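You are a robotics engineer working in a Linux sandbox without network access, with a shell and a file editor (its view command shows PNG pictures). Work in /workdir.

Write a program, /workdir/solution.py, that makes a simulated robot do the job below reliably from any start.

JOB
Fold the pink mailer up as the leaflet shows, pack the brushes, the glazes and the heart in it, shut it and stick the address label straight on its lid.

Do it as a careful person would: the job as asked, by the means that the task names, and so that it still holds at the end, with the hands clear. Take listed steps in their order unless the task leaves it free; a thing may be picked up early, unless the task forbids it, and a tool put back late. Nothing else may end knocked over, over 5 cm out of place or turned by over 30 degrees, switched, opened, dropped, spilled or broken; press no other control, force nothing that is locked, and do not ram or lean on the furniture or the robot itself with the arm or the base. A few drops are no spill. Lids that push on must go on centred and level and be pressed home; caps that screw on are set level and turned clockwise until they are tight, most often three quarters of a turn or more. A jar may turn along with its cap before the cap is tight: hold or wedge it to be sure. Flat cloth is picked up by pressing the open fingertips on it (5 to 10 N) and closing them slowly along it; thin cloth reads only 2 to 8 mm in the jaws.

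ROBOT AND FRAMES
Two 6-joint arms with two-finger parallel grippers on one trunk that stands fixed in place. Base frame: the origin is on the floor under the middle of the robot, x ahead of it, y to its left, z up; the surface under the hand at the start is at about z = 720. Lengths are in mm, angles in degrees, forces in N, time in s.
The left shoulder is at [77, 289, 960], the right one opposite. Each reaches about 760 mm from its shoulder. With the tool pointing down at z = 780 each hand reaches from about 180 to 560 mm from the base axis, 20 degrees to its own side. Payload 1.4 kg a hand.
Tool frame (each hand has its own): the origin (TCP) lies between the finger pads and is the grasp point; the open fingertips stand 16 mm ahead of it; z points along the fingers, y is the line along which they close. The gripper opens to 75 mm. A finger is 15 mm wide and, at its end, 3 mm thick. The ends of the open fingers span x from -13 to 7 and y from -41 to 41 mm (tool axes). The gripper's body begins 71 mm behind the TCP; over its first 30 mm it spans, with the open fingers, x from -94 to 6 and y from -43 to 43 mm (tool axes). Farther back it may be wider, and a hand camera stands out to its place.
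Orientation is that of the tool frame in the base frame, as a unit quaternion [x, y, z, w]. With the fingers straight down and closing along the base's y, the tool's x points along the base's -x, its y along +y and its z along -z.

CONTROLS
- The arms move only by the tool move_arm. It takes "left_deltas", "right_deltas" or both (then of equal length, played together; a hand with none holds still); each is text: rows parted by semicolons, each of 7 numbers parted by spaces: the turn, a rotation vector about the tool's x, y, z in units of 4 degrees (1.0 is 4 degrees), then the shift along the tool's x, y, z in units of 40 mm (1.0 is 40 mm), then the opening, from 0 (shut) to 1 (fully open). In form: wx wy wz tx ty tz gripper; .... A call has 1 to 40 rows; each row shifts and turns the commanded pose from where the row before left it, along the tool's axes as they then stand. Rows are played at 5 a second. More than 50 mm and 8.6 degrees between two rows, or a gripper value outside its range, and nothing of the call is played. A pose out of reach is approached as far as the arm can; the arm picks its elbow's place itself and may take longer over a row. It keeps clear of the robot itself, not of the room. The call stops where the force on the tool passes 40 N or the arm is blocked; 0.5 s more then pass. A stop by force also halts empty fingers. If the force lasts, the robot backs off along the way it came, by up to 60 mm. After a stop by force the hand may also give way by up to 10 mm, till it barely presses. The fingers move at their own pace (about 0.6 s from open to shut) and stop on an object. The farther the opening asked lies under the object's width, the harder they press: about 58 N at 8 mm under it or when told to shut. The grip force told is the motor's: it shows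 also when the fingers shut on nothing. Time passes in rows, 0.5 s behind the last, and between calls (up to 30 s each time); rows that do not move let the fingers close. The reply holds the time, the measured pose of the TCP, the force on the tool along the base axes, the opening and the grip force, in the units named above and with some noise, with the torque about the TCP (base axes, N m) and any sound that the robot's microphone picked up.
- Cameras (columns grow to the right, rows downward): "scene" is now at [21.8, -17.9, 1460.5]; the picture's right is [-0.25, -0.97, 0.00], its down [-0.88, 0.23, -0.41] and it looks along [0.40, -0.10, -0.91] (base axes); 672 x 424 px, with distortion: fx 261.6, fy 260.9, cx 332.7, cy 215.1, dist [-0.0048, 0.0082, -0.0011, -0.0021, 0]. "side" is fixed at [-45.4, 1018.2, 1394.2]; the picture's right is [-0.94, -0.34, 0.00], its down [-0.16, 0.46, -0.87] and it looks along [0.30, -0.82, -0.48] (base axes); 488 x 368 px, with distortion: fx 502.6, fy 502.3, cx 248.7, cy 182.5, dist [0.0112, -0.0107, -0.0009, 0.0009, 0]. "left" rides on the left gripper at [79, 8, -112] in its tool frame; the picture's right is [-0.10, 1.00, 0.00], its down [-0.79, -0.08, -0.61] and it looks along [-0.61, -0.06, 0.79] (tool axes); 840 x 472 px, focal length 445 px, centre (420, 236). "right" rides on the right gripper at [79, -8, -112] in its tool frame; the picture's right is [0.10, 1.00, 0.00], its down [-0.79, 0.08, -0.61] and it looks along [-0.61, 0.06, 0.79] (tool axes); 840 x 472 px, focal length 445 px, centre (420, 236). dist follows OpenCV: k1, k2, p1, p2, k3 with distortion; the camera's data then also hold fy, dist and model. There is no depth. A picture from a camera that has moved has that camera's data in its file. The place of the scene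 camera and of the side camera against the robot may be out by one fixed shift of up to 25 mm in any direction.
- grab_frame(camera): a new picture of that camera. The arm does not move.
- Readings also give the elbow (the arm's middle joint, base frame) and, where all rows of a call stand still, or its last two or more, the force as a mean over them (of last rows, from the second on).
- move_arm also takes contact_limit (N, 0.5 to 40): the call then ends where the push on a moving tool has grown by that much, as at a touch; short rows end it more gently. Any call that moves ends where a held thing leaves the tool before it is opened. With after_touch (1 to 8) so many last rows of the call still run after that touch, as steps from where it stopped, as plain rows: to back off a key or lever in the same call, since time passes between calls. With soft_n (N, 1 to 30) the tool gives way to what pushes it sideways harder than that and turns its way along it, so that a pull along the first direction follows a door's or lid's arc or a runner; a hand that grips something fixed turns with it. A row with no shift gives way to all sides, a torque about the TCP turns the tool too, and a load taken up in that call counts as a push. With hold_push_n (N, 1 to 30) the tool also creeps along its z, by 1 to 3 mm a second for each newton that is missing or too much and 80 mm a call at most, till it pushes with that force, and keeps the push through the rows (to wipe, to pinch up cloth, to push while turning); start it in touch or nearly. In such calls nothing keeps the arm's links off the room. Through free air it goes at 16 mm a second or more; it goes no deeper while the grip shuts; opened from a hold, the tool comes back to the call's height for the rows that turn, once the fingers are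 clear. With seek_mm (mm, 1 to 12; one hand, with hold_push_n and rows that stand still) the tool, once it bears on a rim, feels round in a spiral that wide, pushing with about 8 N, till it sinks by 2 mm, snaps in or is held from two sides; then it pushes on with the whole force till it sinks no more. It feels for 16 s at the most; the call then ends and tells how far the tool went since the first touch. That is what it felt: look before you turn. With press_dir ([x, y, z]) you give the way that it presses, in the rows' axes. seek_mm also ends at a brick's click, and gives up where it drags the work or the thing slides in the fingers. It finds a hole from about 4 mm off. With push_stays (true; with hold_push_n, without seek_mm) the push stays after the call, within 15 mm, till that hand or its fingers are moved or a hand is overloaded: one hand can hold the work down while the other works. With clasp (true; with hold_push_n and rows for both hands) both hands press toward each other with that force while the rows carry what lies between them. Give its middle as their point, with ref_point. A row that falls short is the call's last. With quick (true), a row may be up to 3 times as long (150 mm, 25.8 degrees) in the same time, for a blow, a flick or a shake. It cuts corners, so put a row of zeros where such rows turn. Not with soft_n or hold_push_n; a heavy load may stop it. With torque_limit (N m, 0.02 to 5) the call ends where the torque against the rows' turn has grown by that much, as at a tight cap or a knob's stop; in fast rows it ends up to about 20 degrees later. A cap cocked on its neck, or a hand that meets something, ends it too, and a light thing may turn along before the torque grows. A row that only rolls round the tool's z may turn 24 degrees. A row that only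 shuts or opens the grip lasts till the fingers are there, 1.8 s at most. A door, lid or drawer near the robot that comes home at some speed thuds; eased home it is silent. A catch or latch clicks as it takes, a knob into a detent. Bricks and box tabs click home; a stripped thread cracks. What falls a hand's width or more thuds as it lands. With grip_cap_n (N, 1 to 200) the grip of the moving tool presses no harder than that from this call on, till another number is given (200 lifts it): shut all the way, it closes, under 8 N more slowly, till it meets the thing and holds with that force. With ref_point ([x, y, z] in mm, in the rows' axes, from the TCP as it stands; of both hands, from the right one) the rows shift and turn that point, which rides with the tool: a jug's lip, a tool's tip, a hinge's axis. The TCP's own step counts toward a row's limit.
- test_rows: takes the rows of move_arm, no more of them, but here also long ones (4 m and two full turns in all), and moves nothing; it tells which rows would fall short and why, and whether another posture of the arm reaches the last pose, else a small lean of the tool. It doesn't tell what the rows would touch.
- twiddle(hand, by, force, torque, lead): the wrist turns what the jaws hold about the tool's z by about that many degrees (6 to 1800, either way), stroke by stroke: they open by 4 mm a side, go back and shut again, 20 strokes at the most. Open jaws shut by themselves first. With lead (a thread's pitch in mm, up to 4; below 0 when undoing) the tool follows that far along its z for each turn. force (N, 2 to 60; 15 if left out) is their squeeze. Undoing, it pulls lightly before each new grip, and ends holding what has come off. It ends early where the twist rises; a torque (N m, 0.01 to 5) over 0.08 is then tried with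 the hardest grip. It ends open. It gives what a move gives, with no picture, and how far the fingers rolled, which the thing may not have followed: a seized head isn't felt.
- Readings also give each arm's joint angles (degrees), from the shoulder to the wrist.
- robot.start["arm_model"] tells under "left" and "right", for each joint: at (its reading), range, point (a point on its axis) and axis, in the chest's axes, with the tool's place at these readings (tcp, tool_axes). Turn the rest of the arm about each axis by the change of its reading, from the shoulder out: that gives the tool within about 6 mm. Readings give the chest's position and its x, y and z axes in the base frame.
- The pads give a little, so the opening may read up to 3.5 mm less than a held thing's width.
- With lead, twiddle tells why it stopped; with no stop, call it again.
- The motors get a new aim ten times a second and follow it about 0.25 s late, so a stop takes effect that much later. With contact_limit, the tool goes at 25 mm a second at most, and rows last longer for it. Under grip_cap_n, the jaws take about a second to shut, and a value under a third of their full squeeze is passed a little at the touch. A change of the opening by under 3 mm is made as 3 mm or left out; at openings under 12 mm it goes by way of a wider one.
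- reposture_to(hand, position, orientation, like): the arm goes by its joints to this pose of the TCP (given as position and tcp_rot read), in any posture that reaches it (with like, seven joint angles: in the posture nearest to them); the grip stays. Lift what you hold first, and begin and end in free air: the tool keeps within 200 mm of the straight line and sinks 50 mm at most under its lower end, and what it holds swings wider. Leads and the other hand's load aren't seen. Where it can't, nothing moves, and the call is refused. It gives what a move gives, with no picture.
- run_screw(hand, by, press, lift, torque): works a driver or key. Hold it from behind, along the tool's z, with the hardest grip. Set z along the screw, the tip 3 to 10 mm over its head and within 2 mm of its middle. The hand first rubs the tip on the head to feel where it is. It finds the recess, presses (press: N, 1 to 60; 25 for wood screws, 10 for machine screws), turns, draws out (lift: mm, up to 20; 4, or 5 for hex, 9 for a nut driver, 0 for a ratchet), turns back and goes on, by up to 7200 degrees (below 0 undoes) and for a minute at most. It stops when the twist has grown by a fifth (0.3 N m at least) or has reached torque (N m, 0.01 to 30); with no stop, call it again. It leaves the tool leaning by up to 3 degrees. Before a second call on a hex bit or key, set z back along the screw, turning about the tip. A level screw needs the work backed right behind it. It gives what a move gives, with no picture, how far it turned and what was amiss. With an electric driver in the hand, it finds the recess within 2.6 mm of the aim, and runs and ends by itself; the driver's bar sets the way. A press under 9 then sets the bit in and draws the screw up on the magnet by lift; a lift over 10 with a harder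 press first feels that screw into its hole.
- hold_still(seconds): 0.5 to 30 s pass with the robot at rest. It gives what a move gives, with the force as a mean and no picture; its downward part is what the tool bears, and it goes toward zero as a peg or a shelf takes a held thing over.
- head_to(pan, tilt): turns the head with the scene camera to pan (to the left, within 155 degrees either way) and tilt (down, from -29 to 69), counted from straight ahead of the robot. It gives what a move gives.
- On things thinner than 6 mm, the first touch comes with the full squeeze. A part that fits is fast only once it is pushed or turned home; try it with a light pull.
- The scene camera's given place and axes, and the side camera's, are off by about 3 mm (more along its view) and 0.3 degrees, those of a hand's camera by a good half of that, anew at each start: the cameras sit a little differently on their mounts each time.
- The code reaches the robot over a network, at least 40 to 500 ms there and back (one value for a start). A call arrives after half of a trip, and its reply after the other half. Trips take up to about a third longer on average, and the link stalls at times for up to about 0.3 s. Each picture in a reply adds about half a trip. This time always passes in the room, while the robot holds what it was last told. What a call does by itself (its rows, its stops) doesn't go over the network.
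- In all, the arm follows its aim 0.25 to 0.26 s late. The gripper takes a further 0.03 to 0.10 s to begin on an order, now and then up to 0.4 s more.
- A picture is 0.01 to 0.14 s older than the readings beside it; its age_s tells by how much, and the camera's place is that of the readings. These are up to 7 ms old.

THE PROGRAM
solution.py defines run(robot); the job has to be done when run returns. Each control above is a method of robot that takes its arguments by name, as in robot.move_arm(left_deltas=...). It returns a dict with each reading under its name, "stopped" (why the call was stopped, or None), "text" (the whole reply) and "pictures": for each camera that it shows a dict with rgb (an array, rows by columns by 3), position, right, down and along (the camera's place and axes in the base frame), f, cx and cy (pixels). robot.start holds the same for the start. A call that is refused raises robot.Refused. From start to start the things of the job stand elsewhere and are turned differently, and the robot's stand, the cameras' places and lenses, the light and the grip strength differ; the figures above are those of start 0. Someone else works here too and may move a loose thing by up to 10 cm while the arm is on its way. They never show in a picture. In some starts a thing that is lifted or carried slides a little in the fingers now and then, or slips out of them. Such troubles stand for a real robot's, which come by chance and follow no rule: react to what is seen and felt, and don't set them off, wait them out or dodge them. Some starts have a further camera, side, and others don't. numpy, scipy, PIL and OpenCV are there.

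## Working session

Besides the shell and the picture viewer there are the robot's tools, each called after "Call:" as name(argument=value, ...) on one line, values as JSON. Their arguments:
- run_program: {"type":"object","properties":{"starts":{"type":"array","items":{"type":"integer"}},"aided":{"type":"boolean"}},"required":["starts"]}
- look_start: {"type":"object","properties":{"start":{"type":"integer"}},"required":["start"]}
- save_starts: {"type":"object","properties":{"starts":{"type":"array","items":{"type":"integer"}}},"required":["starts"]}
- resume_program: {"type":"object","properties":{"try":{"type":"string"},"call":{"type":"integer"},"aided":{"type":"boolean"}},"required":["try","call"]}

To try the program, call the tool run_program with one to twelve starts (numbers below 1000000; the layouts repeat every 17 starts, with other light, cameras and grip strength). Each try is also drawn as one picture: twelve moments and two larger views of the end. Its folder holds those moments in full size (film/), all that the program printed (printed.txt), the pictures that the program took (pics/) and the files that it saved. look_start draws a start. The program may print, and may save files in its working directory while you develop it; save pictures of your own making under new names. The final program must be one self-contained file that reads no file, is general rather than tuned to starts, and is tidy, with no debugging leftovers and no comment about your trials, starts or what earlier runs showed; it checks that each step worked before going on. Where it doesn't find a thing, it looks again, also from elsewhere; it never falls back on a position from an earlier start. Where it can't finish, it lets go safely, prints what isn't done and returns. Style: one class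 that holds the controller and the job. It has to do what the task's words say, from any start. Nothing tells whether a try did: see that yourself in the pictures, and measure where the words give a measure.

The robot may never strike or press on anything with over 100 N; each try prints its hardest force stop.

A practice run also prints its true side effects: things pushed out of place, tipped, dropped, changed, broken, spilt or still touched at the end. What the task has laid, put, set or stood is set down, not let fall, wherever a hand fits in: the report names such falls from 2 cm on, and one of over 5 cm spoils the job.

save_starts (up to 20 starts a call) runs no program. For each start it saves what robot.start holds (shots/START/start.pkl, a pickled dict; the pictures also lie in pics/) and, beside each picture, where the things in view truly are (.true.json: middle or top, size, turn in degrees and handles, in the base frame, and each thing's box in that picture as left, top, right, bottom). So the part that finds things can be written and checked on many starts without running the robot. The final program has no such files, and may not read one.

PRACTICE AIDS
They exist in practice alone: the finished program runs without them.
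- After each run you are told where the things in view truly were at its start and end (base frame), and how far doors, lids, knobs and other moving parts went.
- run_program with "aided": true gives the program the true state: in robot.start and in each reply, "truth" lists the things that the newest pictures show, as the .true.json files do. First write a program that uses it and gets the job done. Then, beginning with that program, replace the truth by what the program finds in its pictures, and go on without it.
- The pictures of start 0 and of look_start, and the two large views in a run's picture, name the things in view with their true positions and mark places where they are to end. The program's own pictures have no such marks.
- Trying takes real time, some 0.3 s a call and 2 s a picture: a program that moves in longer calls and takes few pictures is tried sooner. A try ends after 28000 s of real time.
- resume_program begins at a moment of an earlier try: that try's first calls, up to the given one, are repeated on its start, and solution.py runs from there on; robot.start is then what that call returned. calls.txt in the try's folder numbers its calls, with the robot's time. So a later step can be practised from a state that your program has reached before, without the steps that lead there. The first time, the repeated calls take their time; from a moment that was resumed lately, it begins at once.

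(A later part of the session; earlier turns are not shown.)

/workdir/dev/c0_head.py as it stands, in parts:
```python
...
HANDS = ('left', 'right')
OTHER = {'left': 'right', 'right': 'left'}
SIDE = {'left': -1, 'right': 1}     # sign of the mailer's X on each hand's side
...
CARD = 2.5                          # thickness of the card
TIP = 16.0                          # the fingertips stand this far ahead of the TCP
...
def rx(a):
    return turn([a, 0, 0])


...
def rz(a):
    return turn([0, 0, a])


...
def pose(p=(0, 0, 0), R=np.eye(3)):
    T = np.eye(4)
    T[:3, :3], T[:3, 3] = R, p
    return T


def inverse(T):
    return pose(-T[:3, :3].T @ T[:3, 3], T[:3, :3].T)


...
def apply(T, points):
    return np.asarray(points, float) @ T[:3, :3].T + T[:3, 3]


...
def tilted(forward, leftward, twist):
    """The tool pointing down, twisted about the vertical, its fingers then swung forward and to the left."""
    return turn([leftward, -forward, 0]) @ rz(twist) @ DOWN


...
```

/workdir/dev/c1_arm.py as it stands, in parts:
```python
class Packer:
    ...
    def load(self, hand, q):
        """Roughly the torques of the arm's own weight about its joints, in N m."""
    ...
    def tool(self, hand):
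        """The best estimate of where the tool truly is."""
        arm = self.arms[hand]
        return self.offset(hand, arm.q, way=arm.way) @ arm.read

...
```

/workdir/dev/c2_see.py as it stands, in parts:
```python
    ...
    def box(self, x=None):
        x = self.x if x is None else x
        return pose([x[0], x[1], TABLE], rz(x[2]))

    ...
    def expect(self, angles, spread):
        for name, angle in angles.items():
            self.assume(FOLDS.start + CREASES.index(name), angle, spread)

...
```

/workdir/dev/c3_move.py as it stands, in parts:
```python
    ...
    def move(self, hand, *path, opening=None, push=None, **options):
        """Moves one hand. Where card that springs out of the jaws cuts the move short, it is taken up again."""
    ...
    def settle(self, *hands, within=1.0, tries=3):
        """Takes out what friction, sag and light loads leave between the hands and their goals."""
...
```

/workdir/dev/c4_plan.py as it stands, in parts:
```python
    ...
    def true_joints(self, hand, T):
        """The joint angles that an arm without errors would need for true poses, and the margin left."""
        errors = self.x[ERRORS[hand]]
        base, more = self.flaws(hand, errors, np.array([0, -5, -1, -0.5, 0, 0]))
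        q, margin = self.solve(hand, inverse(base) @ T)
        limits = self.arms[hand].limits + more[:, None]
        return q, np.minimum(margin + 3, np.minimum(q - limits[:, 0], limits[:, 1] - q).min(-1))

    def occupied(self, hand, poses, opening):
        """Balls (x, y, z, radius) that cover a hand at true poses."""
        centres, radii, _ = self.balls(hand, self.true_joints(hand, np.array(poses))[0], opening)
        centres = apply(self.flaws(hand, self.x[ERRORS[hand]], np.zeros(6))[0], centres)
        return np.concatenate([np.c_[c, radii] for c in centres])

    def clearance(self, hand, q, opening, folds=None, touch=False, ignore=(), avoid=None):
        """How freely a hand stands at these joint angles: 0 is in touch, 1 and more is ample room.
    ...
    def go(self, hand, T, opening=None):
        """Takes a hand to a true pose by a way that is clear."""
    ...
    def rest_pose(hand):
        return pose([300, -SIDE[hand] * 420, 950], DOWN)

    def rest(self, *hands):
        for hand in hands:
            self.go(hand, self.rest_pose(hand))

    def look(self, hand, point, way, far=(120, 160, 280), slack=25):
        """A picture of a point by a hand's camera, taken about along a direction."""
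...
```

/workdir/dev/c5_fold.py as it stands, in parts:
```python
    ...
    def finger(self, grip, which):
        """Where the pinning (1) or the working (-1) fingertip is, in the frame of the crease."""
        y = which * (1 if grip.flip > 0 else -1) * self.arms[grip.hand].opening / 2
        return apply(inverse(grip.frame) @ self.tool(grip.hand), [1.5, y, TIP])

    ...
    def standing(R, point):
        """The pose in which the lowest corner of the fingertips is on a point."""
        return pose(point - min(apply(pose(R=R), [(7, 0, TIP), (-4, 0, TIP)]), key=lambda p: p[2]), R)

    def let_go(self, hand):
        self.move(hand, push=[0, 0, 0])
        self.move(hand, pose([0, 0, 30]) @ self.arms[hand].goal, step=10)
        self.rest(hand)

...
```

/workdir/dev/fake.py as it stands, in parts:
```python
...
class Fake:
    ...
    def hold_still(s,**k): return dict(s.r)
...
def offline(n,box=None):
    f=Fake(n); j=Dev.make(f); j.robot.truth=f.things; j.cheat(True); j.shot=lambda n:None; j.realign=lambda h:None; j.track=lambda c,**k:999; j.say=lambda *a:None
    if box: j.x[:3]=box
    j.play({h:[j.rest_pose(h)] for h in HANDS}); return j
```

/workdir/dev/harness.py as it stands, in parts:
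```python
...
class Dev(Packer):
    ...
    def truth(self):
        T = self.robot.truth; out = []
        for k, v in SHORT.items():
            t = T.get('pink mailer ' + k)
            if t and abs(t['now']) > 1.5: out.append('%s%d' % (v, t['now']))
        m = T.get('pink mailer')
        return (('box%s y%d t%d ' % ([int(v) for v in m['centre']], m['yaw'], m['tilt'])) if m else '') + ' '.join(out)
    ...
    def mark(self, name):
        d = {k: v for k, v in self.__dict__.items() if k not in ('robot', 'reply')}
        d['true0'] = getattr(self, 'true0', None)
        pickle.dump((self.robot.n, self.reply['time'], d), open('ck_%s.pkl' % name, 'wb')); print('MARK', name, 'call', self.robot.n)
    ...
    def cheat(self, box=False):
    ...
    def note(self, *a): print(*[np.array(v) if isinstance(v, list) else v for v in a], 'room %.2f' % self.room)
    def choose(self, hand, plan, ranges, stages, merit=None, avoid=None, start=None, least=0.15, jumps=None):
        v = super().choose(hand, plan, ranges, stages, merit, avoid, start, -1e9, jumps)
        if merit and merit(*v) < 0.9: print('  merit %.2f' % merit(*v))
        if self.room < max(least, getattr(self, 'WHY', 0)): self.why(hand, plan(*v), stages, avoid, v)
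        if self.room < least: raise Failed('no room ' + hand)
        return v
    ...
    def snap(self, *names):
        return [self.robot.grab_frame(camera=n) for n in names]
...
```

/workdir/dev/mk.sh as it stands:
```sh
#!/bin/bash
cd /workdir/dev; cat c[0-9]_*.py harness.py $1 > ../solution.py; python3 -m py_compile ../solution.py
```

Call:
resume_program(try="012_start8", call=21, aided=true)

```text
start 8: the program ran to its end; ended at 75 s after 8 calls; force stops 0; side effects: none; picture: runs/048_start8/film.png
truly, at the start (base frame, mm): pink mailer middle [375.0, -1.0, 721.0], turned -76.0 degrees; brushes middle [533.0, 399.0, 738.0], turned -58.0 degrees; pink mailer inside top [379.0, 0.0, 723.0], turned -76.0 degrees; glazes middle [471.0, 357.0, 739.0], turned -53.0 degrees; heart middle [419.0, 298.0, 738.0], turned -62.0 degrees; address label middle [413.0, -312.0, 795.0], turned -116.0 degrees; label feeder middle [453.0, -332.0, 757.0], turned -116.0 degrees; pink mailer left inner wall middle [326.0, 192.0, 721.0], turned to 0.0 degrees (shut 90.0, open 0.0); pink mailer left wall top middle [334.0, 159.0, 721.0], turned to -0.0 degrees (shut 90.0, open 0.0); pink mailer left outer wall middle [343.0, 125.0, 721.0], turned to -0.0 degrees (shut 90.0, open 0.0); pink mailer left back ear middle [432.0, 139.0, 721.0], turned to 0.0 degrees (shut 90.0, open 0.0); pink mailer left front ear middle [259.0, 94.0, 721.0], turned to -0.0 degrees (shut 90.0, open 0.0); goods board middle [471.0, 357.0, 725.0], turned -56.0 degrees; pink mailer right inner wall middle [425.0, -194.0, 721.0], turned to 0.0 degrees (shut 90.0, open 0.0); pink mailer right front ear middle [319.0, -140.0, 721.0], turned to -0.0 degrees (shut 90.0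, open 0.0); pink mailer left lid wing middle [523.0, 151.0, 721.0], turned to 0.0 degrees (shut 90.0, open 0.0)
truly, at the end (base frame, mm): pink mailer middle [375.0, -1.0, 721.0], turned -76.0 degrees; brushes middle [533.0, 399.0, 738.0], turned -58.0 degrees; pink mailer inside top [379.0, 0.0, 723.0], turned -76.0 degrees; glazes middle [471.0, 357.0, 739.0], turned -53.0 degrees; heart middle [419.0, 298.0, 738.0], turned -62.0 degrees; address label middle [413.0, -312.0, 795.0], turned -116.0 degrees; label feeder middle [453.0, -332.0, 757.0], turned -116.0 degrees; goods board middle [471.0, 357.0, 725.0], turned -56.0 degrees; pink mailer left inner wall middle [326.0, 192.0, 721.0], turned to 0.0 degrees (shut 90.0, open 0.0); pink mailer right inner wall middle [425.0, -194.0, 721.0], turned to 0.0 degrees (shut 90.0, open 0.0); pink mailer left wall top middle [334.0, 159.0, 721.0], turned to -0.0 degrees (shut 90.0, open 0.0); pink mailer right front ear middle [319.0, -140.0, 721.0], turned to -0.0 degrees (shut 90.0, open 0.0); pink mailer right wall top middle [416.0, -161.0, 721.0], turned to -0.0 degrees (shut 90.0, open 0.0); pink mailer left outer wall middle [343.0, 125.0, 721.0], turned to -0.0 degrees (shut 90.0, open 0.0); pink mailer left back ear middle [432.0, 139.0, 721.0], turned to 0.0 degrees (shut 90.0, open 0.0); pink mailer right outer wall middle [408.0, -127.0, 721.0], turned to -0.0 degrees (shut 90.0, open 0.0)
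truly, parts that move: pink mailer left inner wall turns from 90 (shut) to 0 (open) degrees: 0 at the start, 0 to 0 on the way, 0 at the end; pink mailer left wall top turns from 90 (shut) to 0 (open) degrees: -0 at the start, -0 to -0 on the way, -0 at the end; pink mailer left outer wall turns from 90 (shut) to 0 (open) degrees: -0 at the start, -0 to -0 on the way, -0 at the end; pink mailer left back ear turns from 90 (shut) to 0 (open) degrees: 0 at the start, 0 to 0 on the way, 0 at the end; pink mailer left front ear turns from 90 (shut) to 0 (open) degrees: -0 at the start, -0 to -0 on the way, -0 at the end; pink mailer right inner wall turns from 90 (shut) to 0 (open) degrees: 0 at the start, 0 to 0 on the way, 0 at the end; pink mailer right front ear turns from 90 (shut) to 0 (open) degrees: -0 at the start, -0 to -0 on the way, -0 at the end; pink mailer left lid wing turns from 90 (shut) to 0 (open) degrees: 0 at the start, 0 to 0 on the way, 0 at the end
{'name': 'address label', 'centre': [413.0, -312.0, 795.0], 'size': [50.0, 76.0, 0.0], 'yaw': -116.0, 'tilt': 0, 'foot_top_z': [795.0, 796.0]}
looked [0, 0.1, -1]
looked [0, 1, -0.25]
looked [-1, 0.3, -0.15]
```

```bash
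cd /workdir && python3 - <<'E'
from PIL import Image
import glob
fs=sorted(glob.glob('/workdir/runs/048_start8/pics/*right.png'))
m=Image.new('RGB',(1680,944))
for i,f in enumerate(fs): m.paste(Image.open(f).rotate(180),(840*(i%2),472*(i//2)))
m.paste(Image.open(sorted(glob.glob('/workdir/runs/047_start8/pics/*scene.png'))[-1]).crop((240,60,450,270)).resize((472,472),Image.LANCZOS),(840,472))
m.save('/tmp/m.png')
E
```

```text
(no output)
```

View /tmp/m.png

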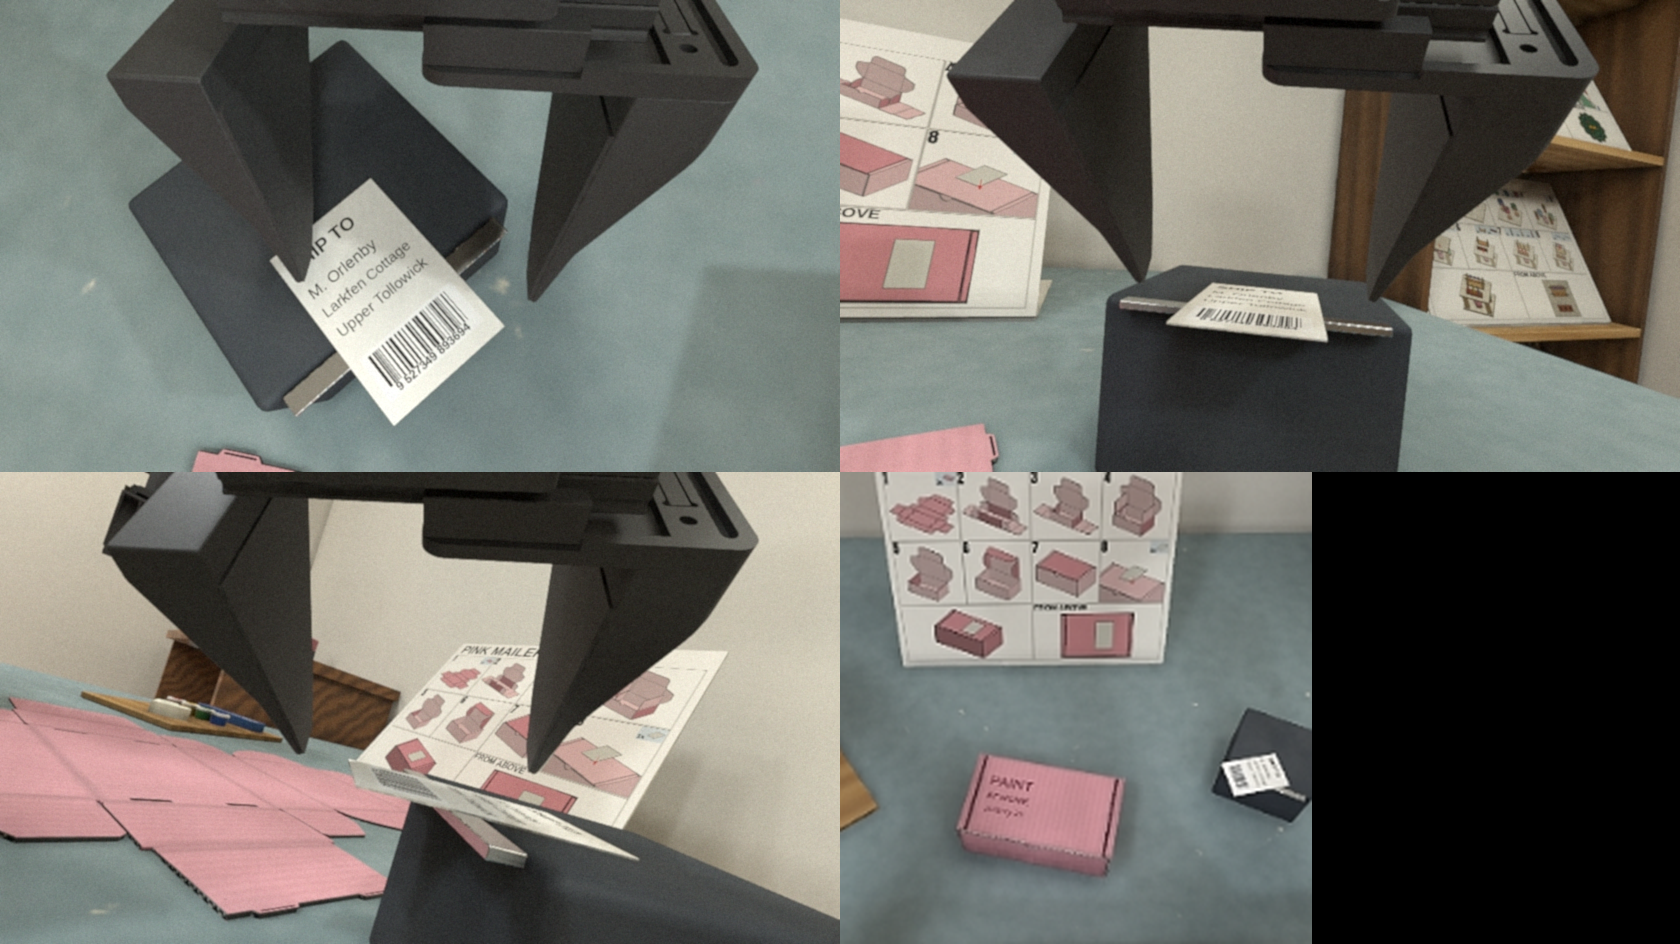

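```bash
cd /workdir/dev && cat > t2.py <<'E'
exec(open('fake.py').read())
for n in range(17):
    j=offline(n); j.why=lambda *a:None
    for k in HANDS: j.arms[k].goal=j.rest_pose(k)
    for k in list(j.things):
        if k!='feeder' and k!='label feeder': j.things.pop(k)
    j.x[:3]=385,60,-90; j.expect({'back':90,'lid':90,'front':90,**{h+' '+p:90 for h in HANDS for p in ('front ear','back ear','outer','top','inner','wing')},'flap':90},1)
    t=j.robot.truth['address label']; L=pose(t['centre'],rz(t['yaw'])); out=[]
    for hd in (-90,-60,-30,0,30,60,90):
        best=[]
        for pitch in (0,20,35):
            r=-9
            for flip in (0,180):
                T=L@pose([0,-28,0],rz(hd)@rx(-90-pitch)@rz(flip))@pose([-1.5,0,-TIP+3]) 
                q,m=j.true_joints('right',np.array([T])); r=max(r,min(m[0]/8,j.clearance('right',q,8,ignore=['feeder'])[0]))
            best.append('#' if r>0.9 else '+' if r>0.4 else '.')
        out.append(''.join(best))
    print('%2d'%n,np.array(t['centre'][:2]),t['yaw'],*out)
B=pose([385,0,785.5],rz(-90))
for x,y,yaw in ((385,0,-90),(385,60,-90),(430,0,-90),(385,0,-60),(385,0,-120)):
    L=pose([x,y,786],rz(yaw))@pose([22,2,0]); out=[]; j.x[:3]=x,y,yaw
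    for hd in (-90,-60,-30,0,30,60,90):
        best=[]
        for pitch in (20,28,38):
            r=-9
            for flip in (0,180):
                T=L@pose([0,-28,15],rz(hd)@rx(-90-pitch)@rz(flip))@pose([-1.5,0,-TIP+3]) 
                q,m=j.true_joints('right',np.array([T])); r=max(r,min(m[0]/8,j.clearance('right',q,8)[0]))
            best.append('#' if r>0.9 else '+' if r>0.4 else '.')
        out.append(''.join(best))
    print((x,y,yaw),*out)
E
python3 t2.py
```

```text
 0 [ 350. -489.] -108.0 .## .## ... ... ... ... ..+
 1 [ 478. -503.] -128.0 ... .## .## .## .+# .## .##
 2 [ 348. -412.] -90.0 .## ... ... ... ... ... ..+
 3 [ 289. -422.] -89.0 ... ... ... ... ... ... ..+
 4 [ 285. -314.] -108.0 .++ ... ... ... ... ... ...
 5 [ 547. -490.] -121.0 ... .## .## .## .## ### ...
 6 [ 388. -496.] -112.0 .## .## ..# ... ..+ ..# ..+
 7 [ 422. -347.] -89.0 .## .## ..# ... .+# .## ..#
 8 [ 413. -312.] -116.0 ... .## .## ..# ... ..# .##
 9 [ 475. -467.] -83.0 .## .## ..# .## .## ... ...
10 [ 380. -516.] -86.0 .## ..# ... ..# ..+ ... ...
11 [ 333. -399.] -104.0 .## ... ... ... ... ... ...
12 [ 373. -533.] -91.0 .## .+# ... ..# ... ..+ ...
13 [ 354. -551.] -90.0 .## ... ... ... .## ... ...
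14 [ 439. -459.] -124.0 ... .## .## ..# ..+ .## .##
15 [ 410. -370.] -60.0 .## ..+ ... .+# .## ... ...
16 [ 414. -475.] -96.0 .## .## ..# ... .## .## ...
(385, 0, -90) ... ... .+# ... ..+ .+# .+#
(385, 60, -90) ... ... .+# ... ..+ .+# .+#
(430, 0, -90) ... ... .+# ..# .+# .+# .+#
(385, 0, -60) ... .+# ..+ ..# ### .+# .+#
(385, 0, -120) ... ... ... ..+ ... ... .+#
```

```bash
cd /workdir/dev && cat > e34.py <<'E'
CK='/workdir/runs/012_start8/ck_cal.pkl'
def lab(j,tag):
    j.snap('right'); t=j.robot.truth['address label']; T=j.tool('right'); print(tag,{k:v for k,v in t.items() if k not in('name','box')},'tip',apply(T,[1.5,0,TIP]),'o%.1f'%j.arms['right'].opening,j.arms['right'].force)
def experiment(j):
    j.WHY=0.6; j.snap('scene'); j.cheat(True); h='right'
    t=j.robot.truth['address label']; L=pose(t['centre'],rz(t['yaw']))
    def plan(hd,pitch,flip):
        T=L@pose([0,-26,0],rz(hd)@rx(-90-pitch)@rz(90 if flip>0 else -90)@rz(90))@pose([-1.5,0,-TIP])
        return [T@pose([0,0,-40]),T]
    v=j.choose(h,plan,[(-20,0,20),(25,30,40),(-1,0,1)],[dict(opening=30),dict(opening=30,ignore=['feeder'])]); j.note('label',v)
    A,T=plan(*v); print(T[:3,:3].round(2))
    j.go(h,A,30); j.move(h,T,step=6); j.settle(h); lab(j,'at')
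    j.move(h,opening=14); lab(j,'half'); j.mark('half')
    j.move(h,opening=0,grip_cap_n=200); lab(j,'shut')
    for z in (8,20,40,70):
        j.move(h,pose([0,0,z])@T,step=4,firm=False); lab(j,'up%d'%z)
    j.snap('side'); j.mark('label_held')
    j.move(h,opening=20); lab(j,'open'); j.robot.hold_still(seconds=3); lab(j,'open+3')
E
bash mk.sh e34.py
```

```text
(no output)
```

Call:
resume_program(try="012_start8", call=21, aided=true)

```text
start 8: the program ran to its end; ended at 81 s after 24 calls; force stops 0; side effects: kit label is still touched; picture: runs/049_start8/film.png
truly, at the start (base frame, mm): pink mailer middle [375.0, -1.0, 721.0], turned -76.0 degrees; brushes middle [533.0, 399.0, 738.0], turned -58.0 degrees; pink mailer inside top [379.0, 0.0, 723.0], turned -76.0 degrees; glazes middle [471.0, 357.0, 739.0], turned -53.0 degrees; heart middle [419.0, 298.0, 738.0], turned -62.0 degrees; address label middle [413.0, -312.0, 795.0], turned -116.0 degrees; label feeder middle [453.0, -332.0, 757.0], turned -116.0 degrees; pink mailer left inner wall middle [326.0, 192.0, 721.0], turned to 0.0 degrees (shut 90.0, open 0.0); pink mailer left wall top middle [334.0, 159.0, 721.0], turned to -0.0 degrees (shut 90.0, open 0.0); pink mailer left outer wall middle [343.0, 125.0, 721.0], turned to -0.0 degrees (shut 90.0, open 0.0); pink mailer left back ear middle [432.0, 139.0, 721.0], turned to 0.0 degrees (shut 90.0, open 0.0); pink mailer left front ear middle [259.0, 94.0, 721.0], turned to -0.0 degrees (shut 90.0, open 0.0); goods board middle [471.0, 357.0, 725.0], turned -56.0 degrees; pink mailer right inner wall middle [425.0, -194.0, 721.0], turned to 0.0 degrees (shut 90.0, open 0.0); pink mailer right front ear middle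 [319.0, -140.0, 721.0], turned to -0.0 degrees (shut 90.0, open 0.0); pink mailer left lid wing middle [523.0, 151.0, 721.0], turned to 0.0 degrees (shut 90.0, open 0.0)
truly, at the end (base frame, mm): pink mailer middle [375.0, -1.0, 721.0], turned -76.0 degrees; brushes middle [533.0, 399.0, 738.0], turned -58.0 degrees; pink mailer inside top [379.0, 0.0, 723.0], turned -76.0 degrees; glazes middle [471.0, 357.0, 739.0], turned -53.0 degrees; heart middle [419.0, 298.0, 738.0], turned -62.0 degrees; address label middle [410.0, -305.0, 838.0], turned -117.0 degrees; label feeder middle [453.0, -332.0, 757.0], turned -116.0 degrees; pink mailer right inner wall middle [425.0, -194.0, 721.0], turned to 0.0 degrees (shut 90.0, open 0.0); pink mailer right wall top middle [416.0, -161.0, 721.0], turned to -0.0 degrees (shut 90.0, open 0.0); pink mailer right front ear middle [319.0, -140.0, 721.0], turned to -0.0 degrees (shut 90.0, open 0.0); pink mailer right outer wall middle [408.0, -127.0, 721.0], turned to -0.0 degrees (shut 90.0, open 0.0); pink mailer right back ear middle [492.0, -96.0, 721.0], turned to 0.0 degrees (shut 90.0, open 0.0); goods board middle [471.0, 357.0, 725.0], turned -56.0 degrees; pink mailer left inner wall middle [326.0, 192.0, 721.0], turned to 0.0 degrees (shut 90.0, open 0.0); pink mailer front wall middle [288.0, -23.0, 721.0], turned to 0.0 degrees (shut 90.0, open 0.0); pink mailer right lid wing middle [577.0, -63.0, 721.0], turned to 0.0 degrees (shut 90.0, open 0.0)
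truly, parts that move: pink mailer left inner wall turns from 90 (shut) to 0 (open) degrees: 0 at the start, 0 to 0 on the way, 0 at the end; pink mailer left wall top turns from 90 (shut) to 0 (open) degrees: -0 at the start, -0 to -0 on the way, -0 at the end; pink mailer left outer wall turns from 90 (shut) to 0 (open) degrees: -0 at the start, -0 to -0 on the way, -0 at the end; pink mailer left back ear turns from 90 (shut) to 0 (open) degrees: 0 at the start, 0 to 0 on the way, 0 at the end; pink mailer left front ear turns from 90 (shut) to 0 (open) degrees: -0 at the start, -0 to -0 on the way, -0 at the end; pink mailer right inner wall turns from 90 (shut) to 0 (open) degrees: 0 at the start, 0 to 0 on the way, 0 at the end; pink mailer right front ear turns from 90 (shut) to 0 (open) degrees: -0 at the start, -0 to -0 on the way, -0 at the end; pink mailer left lid wing turns from 90 (shut) to 0 (open) degrees: 0 at the start, 0 to 0 on the way, 0 at the end
label [-0.2 34.7 -0. ] room 1.03
[[-0.4 -0.5  0.7]
 [-0.9  0.2 -0.4]
 [ 0.  -0.8 -0.6]]
at {'centre': [413.0, -312.0, 795.0], 'size': [50.0, 76.0, 0.0], 'yaw': -116.0, 'tilt': 0, 'foot_top_z': [795.0, 796.0]} tip [ 387.9 -300.8  793. ] o30.4 [-1.1  0.4  2. ]
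half {'centre': [413.0, -312.0, 795.0], 'size': [50.0, 76.0, 0.0], 'yaw': -116.0, 'tilt': 0, 'foot_top_z': [795.0, 796.0]} tip [ 386.7 -302.1  791.4] o14.3 [0.3 1.  1. ]
MARK half call 30
shut {'centre': [418.0, -314.0, 802.0], 'size': [50.0, 76.0, 0.0], 'yaw': -118.0, 'tilt': 0, 'foot_top_z': [795.0, 808.0]} tip [ 391.6 -303.5  804.5] o0.2 [-4.9  1.8  5.6]
up8 {'centre': [418.0, -313.0, 802.0], 'size': [50.0, 76.0, 0.0], 'yaw': -117.0, 'tilt': 0, 'foot_top_z': [795.0, 810.0]} tip [ 391.4 -302.2  806.7] o0.2 [ 0.8  0.6 -1.9]
up20 {'centre': [414.0, -313.0, 806.0], 'size': [50.0, 76.0, 0.0], 'yaw': -117.0, 'tilt': 15, 'foot_top_z': [795.0, 818.0]} tip [ 388.1 -302.7  814.6] o0.2 [ 0.9 -0.1 -1.5]
up40 {'centre': [414.0, -310.0, 817.0], 'size': [50.0, 76.0, 0.0], 'yaw': -117.0, 'tilt': 35, 'foot_top_z': [795.0, 839.0]} tip [ 391.4 -300.5  835.9] o0.2 [-0.4  0.5 -1.6]
up70 {'centre': [414.0, -309.0, 845.0], 'size': [50.0, 76.0, 0.0], 'yaw': -117.0, 'tilt': 39, 'foot_top_z': [821.0, 868.0]} tip [ 392.4 -300.2  866.2] o0.2 [ 1.6 -0.2 -1.5]
MARK label_held call 41
open {'centre': [410.0, -305.0, 838.0], 'size': [50.0, 76.0, 0.0], 'yaw': -117.0, 'tilt': 39, 'foot_top_z': [815.0, 861.0]} tip [ 392.9 -299.   867.5] o20.2 [-1.   0.3  0.1]
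open+3 {'centre': [410.0, -305.0, 838.0], 'size': [50.0, 76.0, 0.0], 'yaw': -117.0, 'tilt': 39, 'foot_top_z': [815.0, 861.0]} tip [ 392.9 -299.   867.5] o20.2 [-1.   0.3  0.1]
```

```bash
cd /workdir && python3 - <<'E'
from PIL import Image
import glob
fs=sorted(glob.glob('/workdir/runs/049_start8/pics/*right.png'))
fs=[fs[i] for i in (0,2,4,5,6,8)]
m=Image.new('RGB',(1680,944))
for i,f in enumerate(fs): m.paste(Image.open(f).rotate(180).crop((140,0,700,472)),(560*(i%3),472*(i//3)))
m.save('/tmp/m.png')
E
```

```text
(no output)
```

View /tmp/m.png

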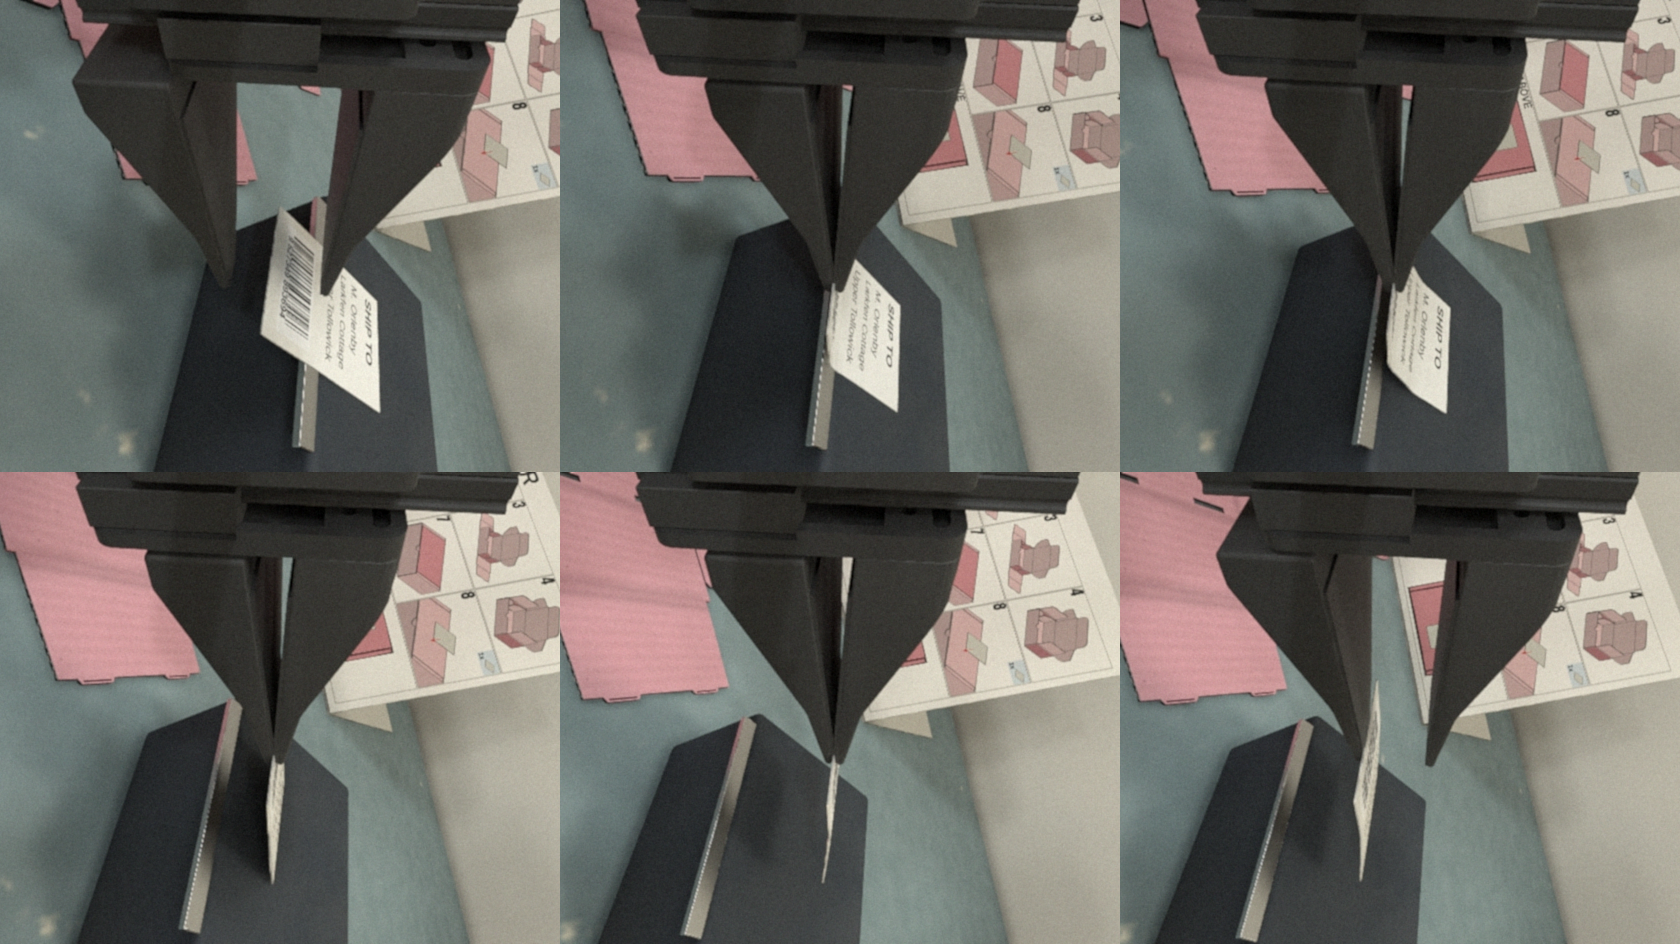

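```bash
cd /workdir/dev
sed -i 's/for hd in (-90,-60,-30,0,30,60,90)/for hd in (-30,-15,0,15,30)/; s/for pitch in (0,20,35)/for pitch in (30,40,50,60,70)/; s/for pitch in (20,28,38)/for pitch in (30,40,50,60,70)/' t2.py && python3 t2.py
```

```text
 0 [ 350. -489.] -108.0 ...## ...## ..+## ...## ..+##
 1 [ 478. -503.] -128.0 ##### ##### ##### ##### #####
 2 [ 348. -412.] -90.0 ...## ...## ...## ...## ...##
 3 [ 289. -422.] -89.0 ..... ..... ..... ..... .....
 4 [ 285. -314.] -108.0 ..... ..... ..... ..... .....
 5 [ 547. -490.] -121.0 ##### ##### ##### ##### #####
 6 [ 388. -496.] -112.0 ##### .#### ..### ..### .####
 7 [ 422. -347.] -89.0 .#### .+### .+### .#### #####
 8 [ 413. -312.] -116.0 ##### ##### .#### .+### ..###
 9 [ 475. -467.] -83.0 ##### ##### ##### ##### #####
10 [ 380. -516.] -86.0 ..### ..+## .#### +#### .####
11 [ 333. -399.] -104.0 ....+ ....# ...+# ...+# ...+#
12 [ 373. -533.] -91.0 ..### ..### .#### .#### .+###
13 [ 354. -551.] -90.0 ..### .#### .+### ..+## #+.##
14 [ 439. -459.] -124.0 ##### ##### ##### .#### .####
15 [ 410. -370.] -60.0 .+### .#### ##### ##### #####
16 [ 414. -475.] -96.0 .#### .+### .+### .#### #####
(385, 0, -90) +#### .#### ..### .+### .####
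(385, 60, -90) +#### .#### ..### ..### .####
(430, 0, -90) +#### ##### +#### .#### #####
(385, 0, -60) .#### .#### .#### ##### #####
(385, 0, -120) ...## .#### .#### .+### ..###
```

```bash
cd /workdir/dev && cat e12.py | cut -c1-220 | head -30; grep -l "probe\|short" ../runs/02[2-3]*/printed.txt | head -2 | xargs -I{} sh -c 'head -c 1800 {}'
```

```text
CK='/workdir/runs/012_start8/ck_cal.pkl'
def row(A,B):
    D=inverse(A)@B
    return ' '.join(f'{v:.5f}' for v in (*rotvec(D[:3,:3])/4,*D[:3,3]/40,0.8))
def rand(j,hand,lo,hi):
    r=j.random
    while True:
        T=pose(r.uniform(lo,hi),tilted(r.uniform(-30,55),r.uniform(-55,55),r.uniform(-170,170)))
        q,m=j.solve(hand,T)
        if m>6: return T,q
def rows(j,hand,q):
    a=j.arms[hand]; Ts=[a.command]+list(j.chain(hand,np.linspace(j.solve(hand,a.command)[0]+0,q,4)[1:])[0])
    return '; '.join(row(A,B) for A,B in zip(Ts,Ts[1:]))
def experiment(j):
    log=[]
    while len(log)<260:
        hand=HANDS[len(log)%2]; T,q=rand(j,hand,[170,-250,735],[360,250,800])
        c,r,z=j.balls(hand,q,60); g=(distance(PLATE,c)-r).min()
        if -10<g<70: log.append(('body',hand,q,j.robot.r.test_rows(**{hand+'_deltas':rows(j,hand,q)})['text']))
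    while len(log)<560:
        (Tl,ql),(Tr,qr)=rand(j,'left',[330,-100,735],[520,150,830]),rand(j,'right',[330,-150,735],[520,100,830])
        (cl,rl,_),(cr,rr,_)=j.balls('left',ql,60),j.balls('right',qr,60)
        g=(cdist(cl,cr)-rl[:,None]-rr).min()
        if -10<g<60 and min((distance(PLATE,cl)-rl).min(),(distance(PLATE,cr)-rr).min())>70:
            log.append(('arms',ql,qr,j.robot.r.test_rows(left_deltas=rows(j,'left',ql),right_deltas=rows(j,'right',qr))['text']))
    pickle.dump(log,open('probe.pkl','wb'))
```

Call:
look_start(start=4)

```text
time: 0.0
left_position: [263.4, 324.6, 1011.5]
left_tcp_rot: [0.005, 1.0, 0.003, -0.001]
left_contact_force: [-0.1, 0.0, 0.0]
left_torque: [-0.01, 0.02, 0.02]
left_opening: 75.1
left_finger_force: 0.0
left_joint angles: [-5.4, -4.8, 0.0, 102.0, 82.8, 90.3, -5.9]
left_elbow: [58.0, 299.9, 1222.9]
right_position: [272.0, 12.8, 938.9]
right_tcp_rot: [-0.002, 1.0, 0.006, -0.001]
right_contact_force: [0.2, 0.6, -0.4]
right_torque: [-0.02, -0.05, 0.03]
right_opening: 75.1
right_finger_force: 0.0
right_joint angles: [50.5, 29.6, 0.0, 76.6, 73.3, 89.5, 50.3]
right_elbow: [155.0, -184.0, 1190.1]
chest position: [0.1, -0.0, 960.1]
chest axes: [[1.0, -0.0004, 0.0], [0.0004, 1.0, 0.0], [0.0, 0.0, 1.0]]
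head pan, tilt: [1.6, 69.2]
pictures: runs/050_start4/pics/000_scene.png, runs/050_start4/pics/000_right.png, runs/050_start4/pics/000_left.png, runs/050_start4/pics/000_side.png
```

View /workdir/runs/050_start4/pics/000_scene.png

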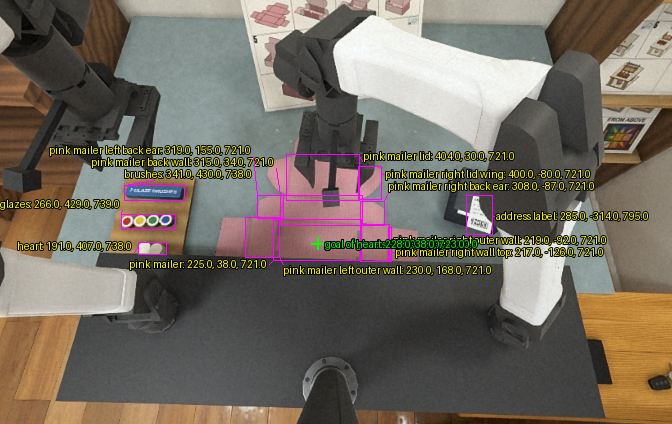

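```bash
cd /workdir && ls runs/*/probe.pkl && python3 - <<'E'
import pickle,glob
L=pickle.load(open(sorted(glob.glob('/workdir/runs/*/probe.pkl'))[-1],'rb'))
seen=set()
for l in L:
    t=l[-1]; k=''.join(c for c in t if not c.isdigit())[:90]
    if k not in seen and len(seen)<5: seen.add(k); print(l[0],t[:330],'\n')
E
```

```text
runs/022_start8/probe.pkl
body every row is in reach 

body left hand would fall short: row 3 (row 3: the arm would meet the robot's body; short by 62.0 mm and 8.0 degrees; no clear posture reaches the last pose from here; it does with the tool turned by [11.0, -4.0, 9.0] degrees about the base axes) 

body right hand would fall short: row 3 (row 3: the arm would meet the robot's body; short by 23.0 mm and 4.0 degrees; no clear posture reaches the last pose from here; it does with the tool turned by [-15.0, 1.0, -3.0] degrees about the base axes) 

arms left hand would fall short: row 3 (row 3: the arm would meet the other arm; short by 131.0 mm and 17.0 degrees; another posture of the arm reaches the last pose)
right hand would fall short: row 3 (row 3: the arm would meet the other arm; short by 130.0 mm and 17.0 degrees; another posture of the arm reaches the last pose) 

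arms right hand would fall short: row 3 (row 3: the arm would meet the other arm; short by 6.0 mm and 1.0 degrees; another posture of the arm reaches the last pose) 
```

```bash
cd /workdir/dev && cat > c8_label.py <<'E'

    # ------------------------------------------------------------ the label

    def lay_label(self, hand, place, reach, flip):
        """Sets the far end of the label down, and rolls the rest down while the other hand pins that end."""
        helper, s = OTHER[hand], SIDE[hand]

        def plan(pitch):
            poses = []
            for chord, lift in ((pitch + 3, 25), (pitch + 3, 6), (pitch, 0), (0.7 * pitch, 0), (0.4 * pitch, 0), (9, 0)):
                length = reach * (1 - np.radians(pitch - chord) ** 2 / 10)
                tip = np.array([0, 38, lift]) + rx(-chord) @ [0, -length, 0]
                poses.append(place @ pose(tip, rx(-90 - pitch) @ rz(flip)) @ pose([-1.5, 0, -TIP]))
            return poses

        pitch, = self.choose(hand, plan, [(36, 40, 62)], [dict(opening=10, touch='card')] * 6)
        self.note('lay', hand, [pitch])
        path = plan(pitch)

        def pin(twist, forward, leftward):
            T = self.standing(place[:3, :3] @ tilted(forward, leftward, twist), apply(place, [0, 26, 0]))
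            return [pose([0, 0, 30]) @ T, T]

        values = self.choose(helper, pin, [(-180, 90, 180), (-45, -s * 25, 45), (-45, -10, 30)],
                             [dict(opening=0, touch='card')] * 2, avoid=self.occupied(hand, path[-1:], 14))
        self.note('pin', helper, values)
        above, T = pin(*values)
        self.go(hand, path[0])
        self.move(hand, path[1], step=6)
        self.settle(hand)
        lab(self, 'near')
        for k in range(2, 6):
            self.move(hand, path[k], step=4, firm=False)
            lab(self, 'down%d' % k)
        self.go(helper, above, 0)
        self.move(helper, pose([0, 0, 4]) @ T, step=8)
        self.settle(helper, tries=1)
        self.move(helper, T, push=[0, 0, -8])
        lab(self, 'pinned')
        self.mark('pinned')
        self.move(hand, opening=14)
        lab(self, 'opened')
        for back in (6, 14, 24, 40):
            self.move(hand, pose(place[:3, :3] @ [0, -back, back / 5]) @ path[-1], step=3, firm=False)
            lab(self, 'back%d' % back)
        self.move(hand, self.arms[hand].goal @ pose([0, 0, -30]), step=10)
        self.rest(hand)
        self.let_go(helper)
E
cat > e35.py <<'E'
CK='/workdir/runs/049_start8/ck_label_held.pkl'
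def lab(j,tag):
    j.snap('right'); t=j.robot.truth['address label']; T=j.tool('right'); I=inverse(j.G)
    print('#%d'%j.robot.n,tag,apply(I,t['centre']),'yaw',t['yaw'],'tilt',t['tilt'],t['foot_top_z'],{k:v for k,v in t.items() if k not in('name','box','centre','yaw','tilt','foot_top_z','size')},'tip',apply(I@T,[1.5,0,TIP]),'o%.1f'%j.arms['right'].opening,j.arms['right'].force)
def experiment(j):
    j.WHY=0.6; j.G=j.box()@pose([22,60,CARD]); print(j.x[:3])
    j.lay_label('right',j.G,69.5,0)
    j.look('right',j.G[:3,3],j.G[:3,:3]@[-1,0.4,-0.6]); lab(j,'end')
E
python3 - <<'E'
import pickle,numpy as np
n,t,d=pickle.load(open('/workdir/runs/049_start8/ck_label_held.pkl','rb')); print(n,d['arms']['right'].goal[:3,:3].round(2))
E
bash mk.sh e35.py
```

```text
41 [[-0.44 -0.51  0.74]
 [-0.9   0.25 -0.36]
 [ 0.   -0.82 -0.57]]
```

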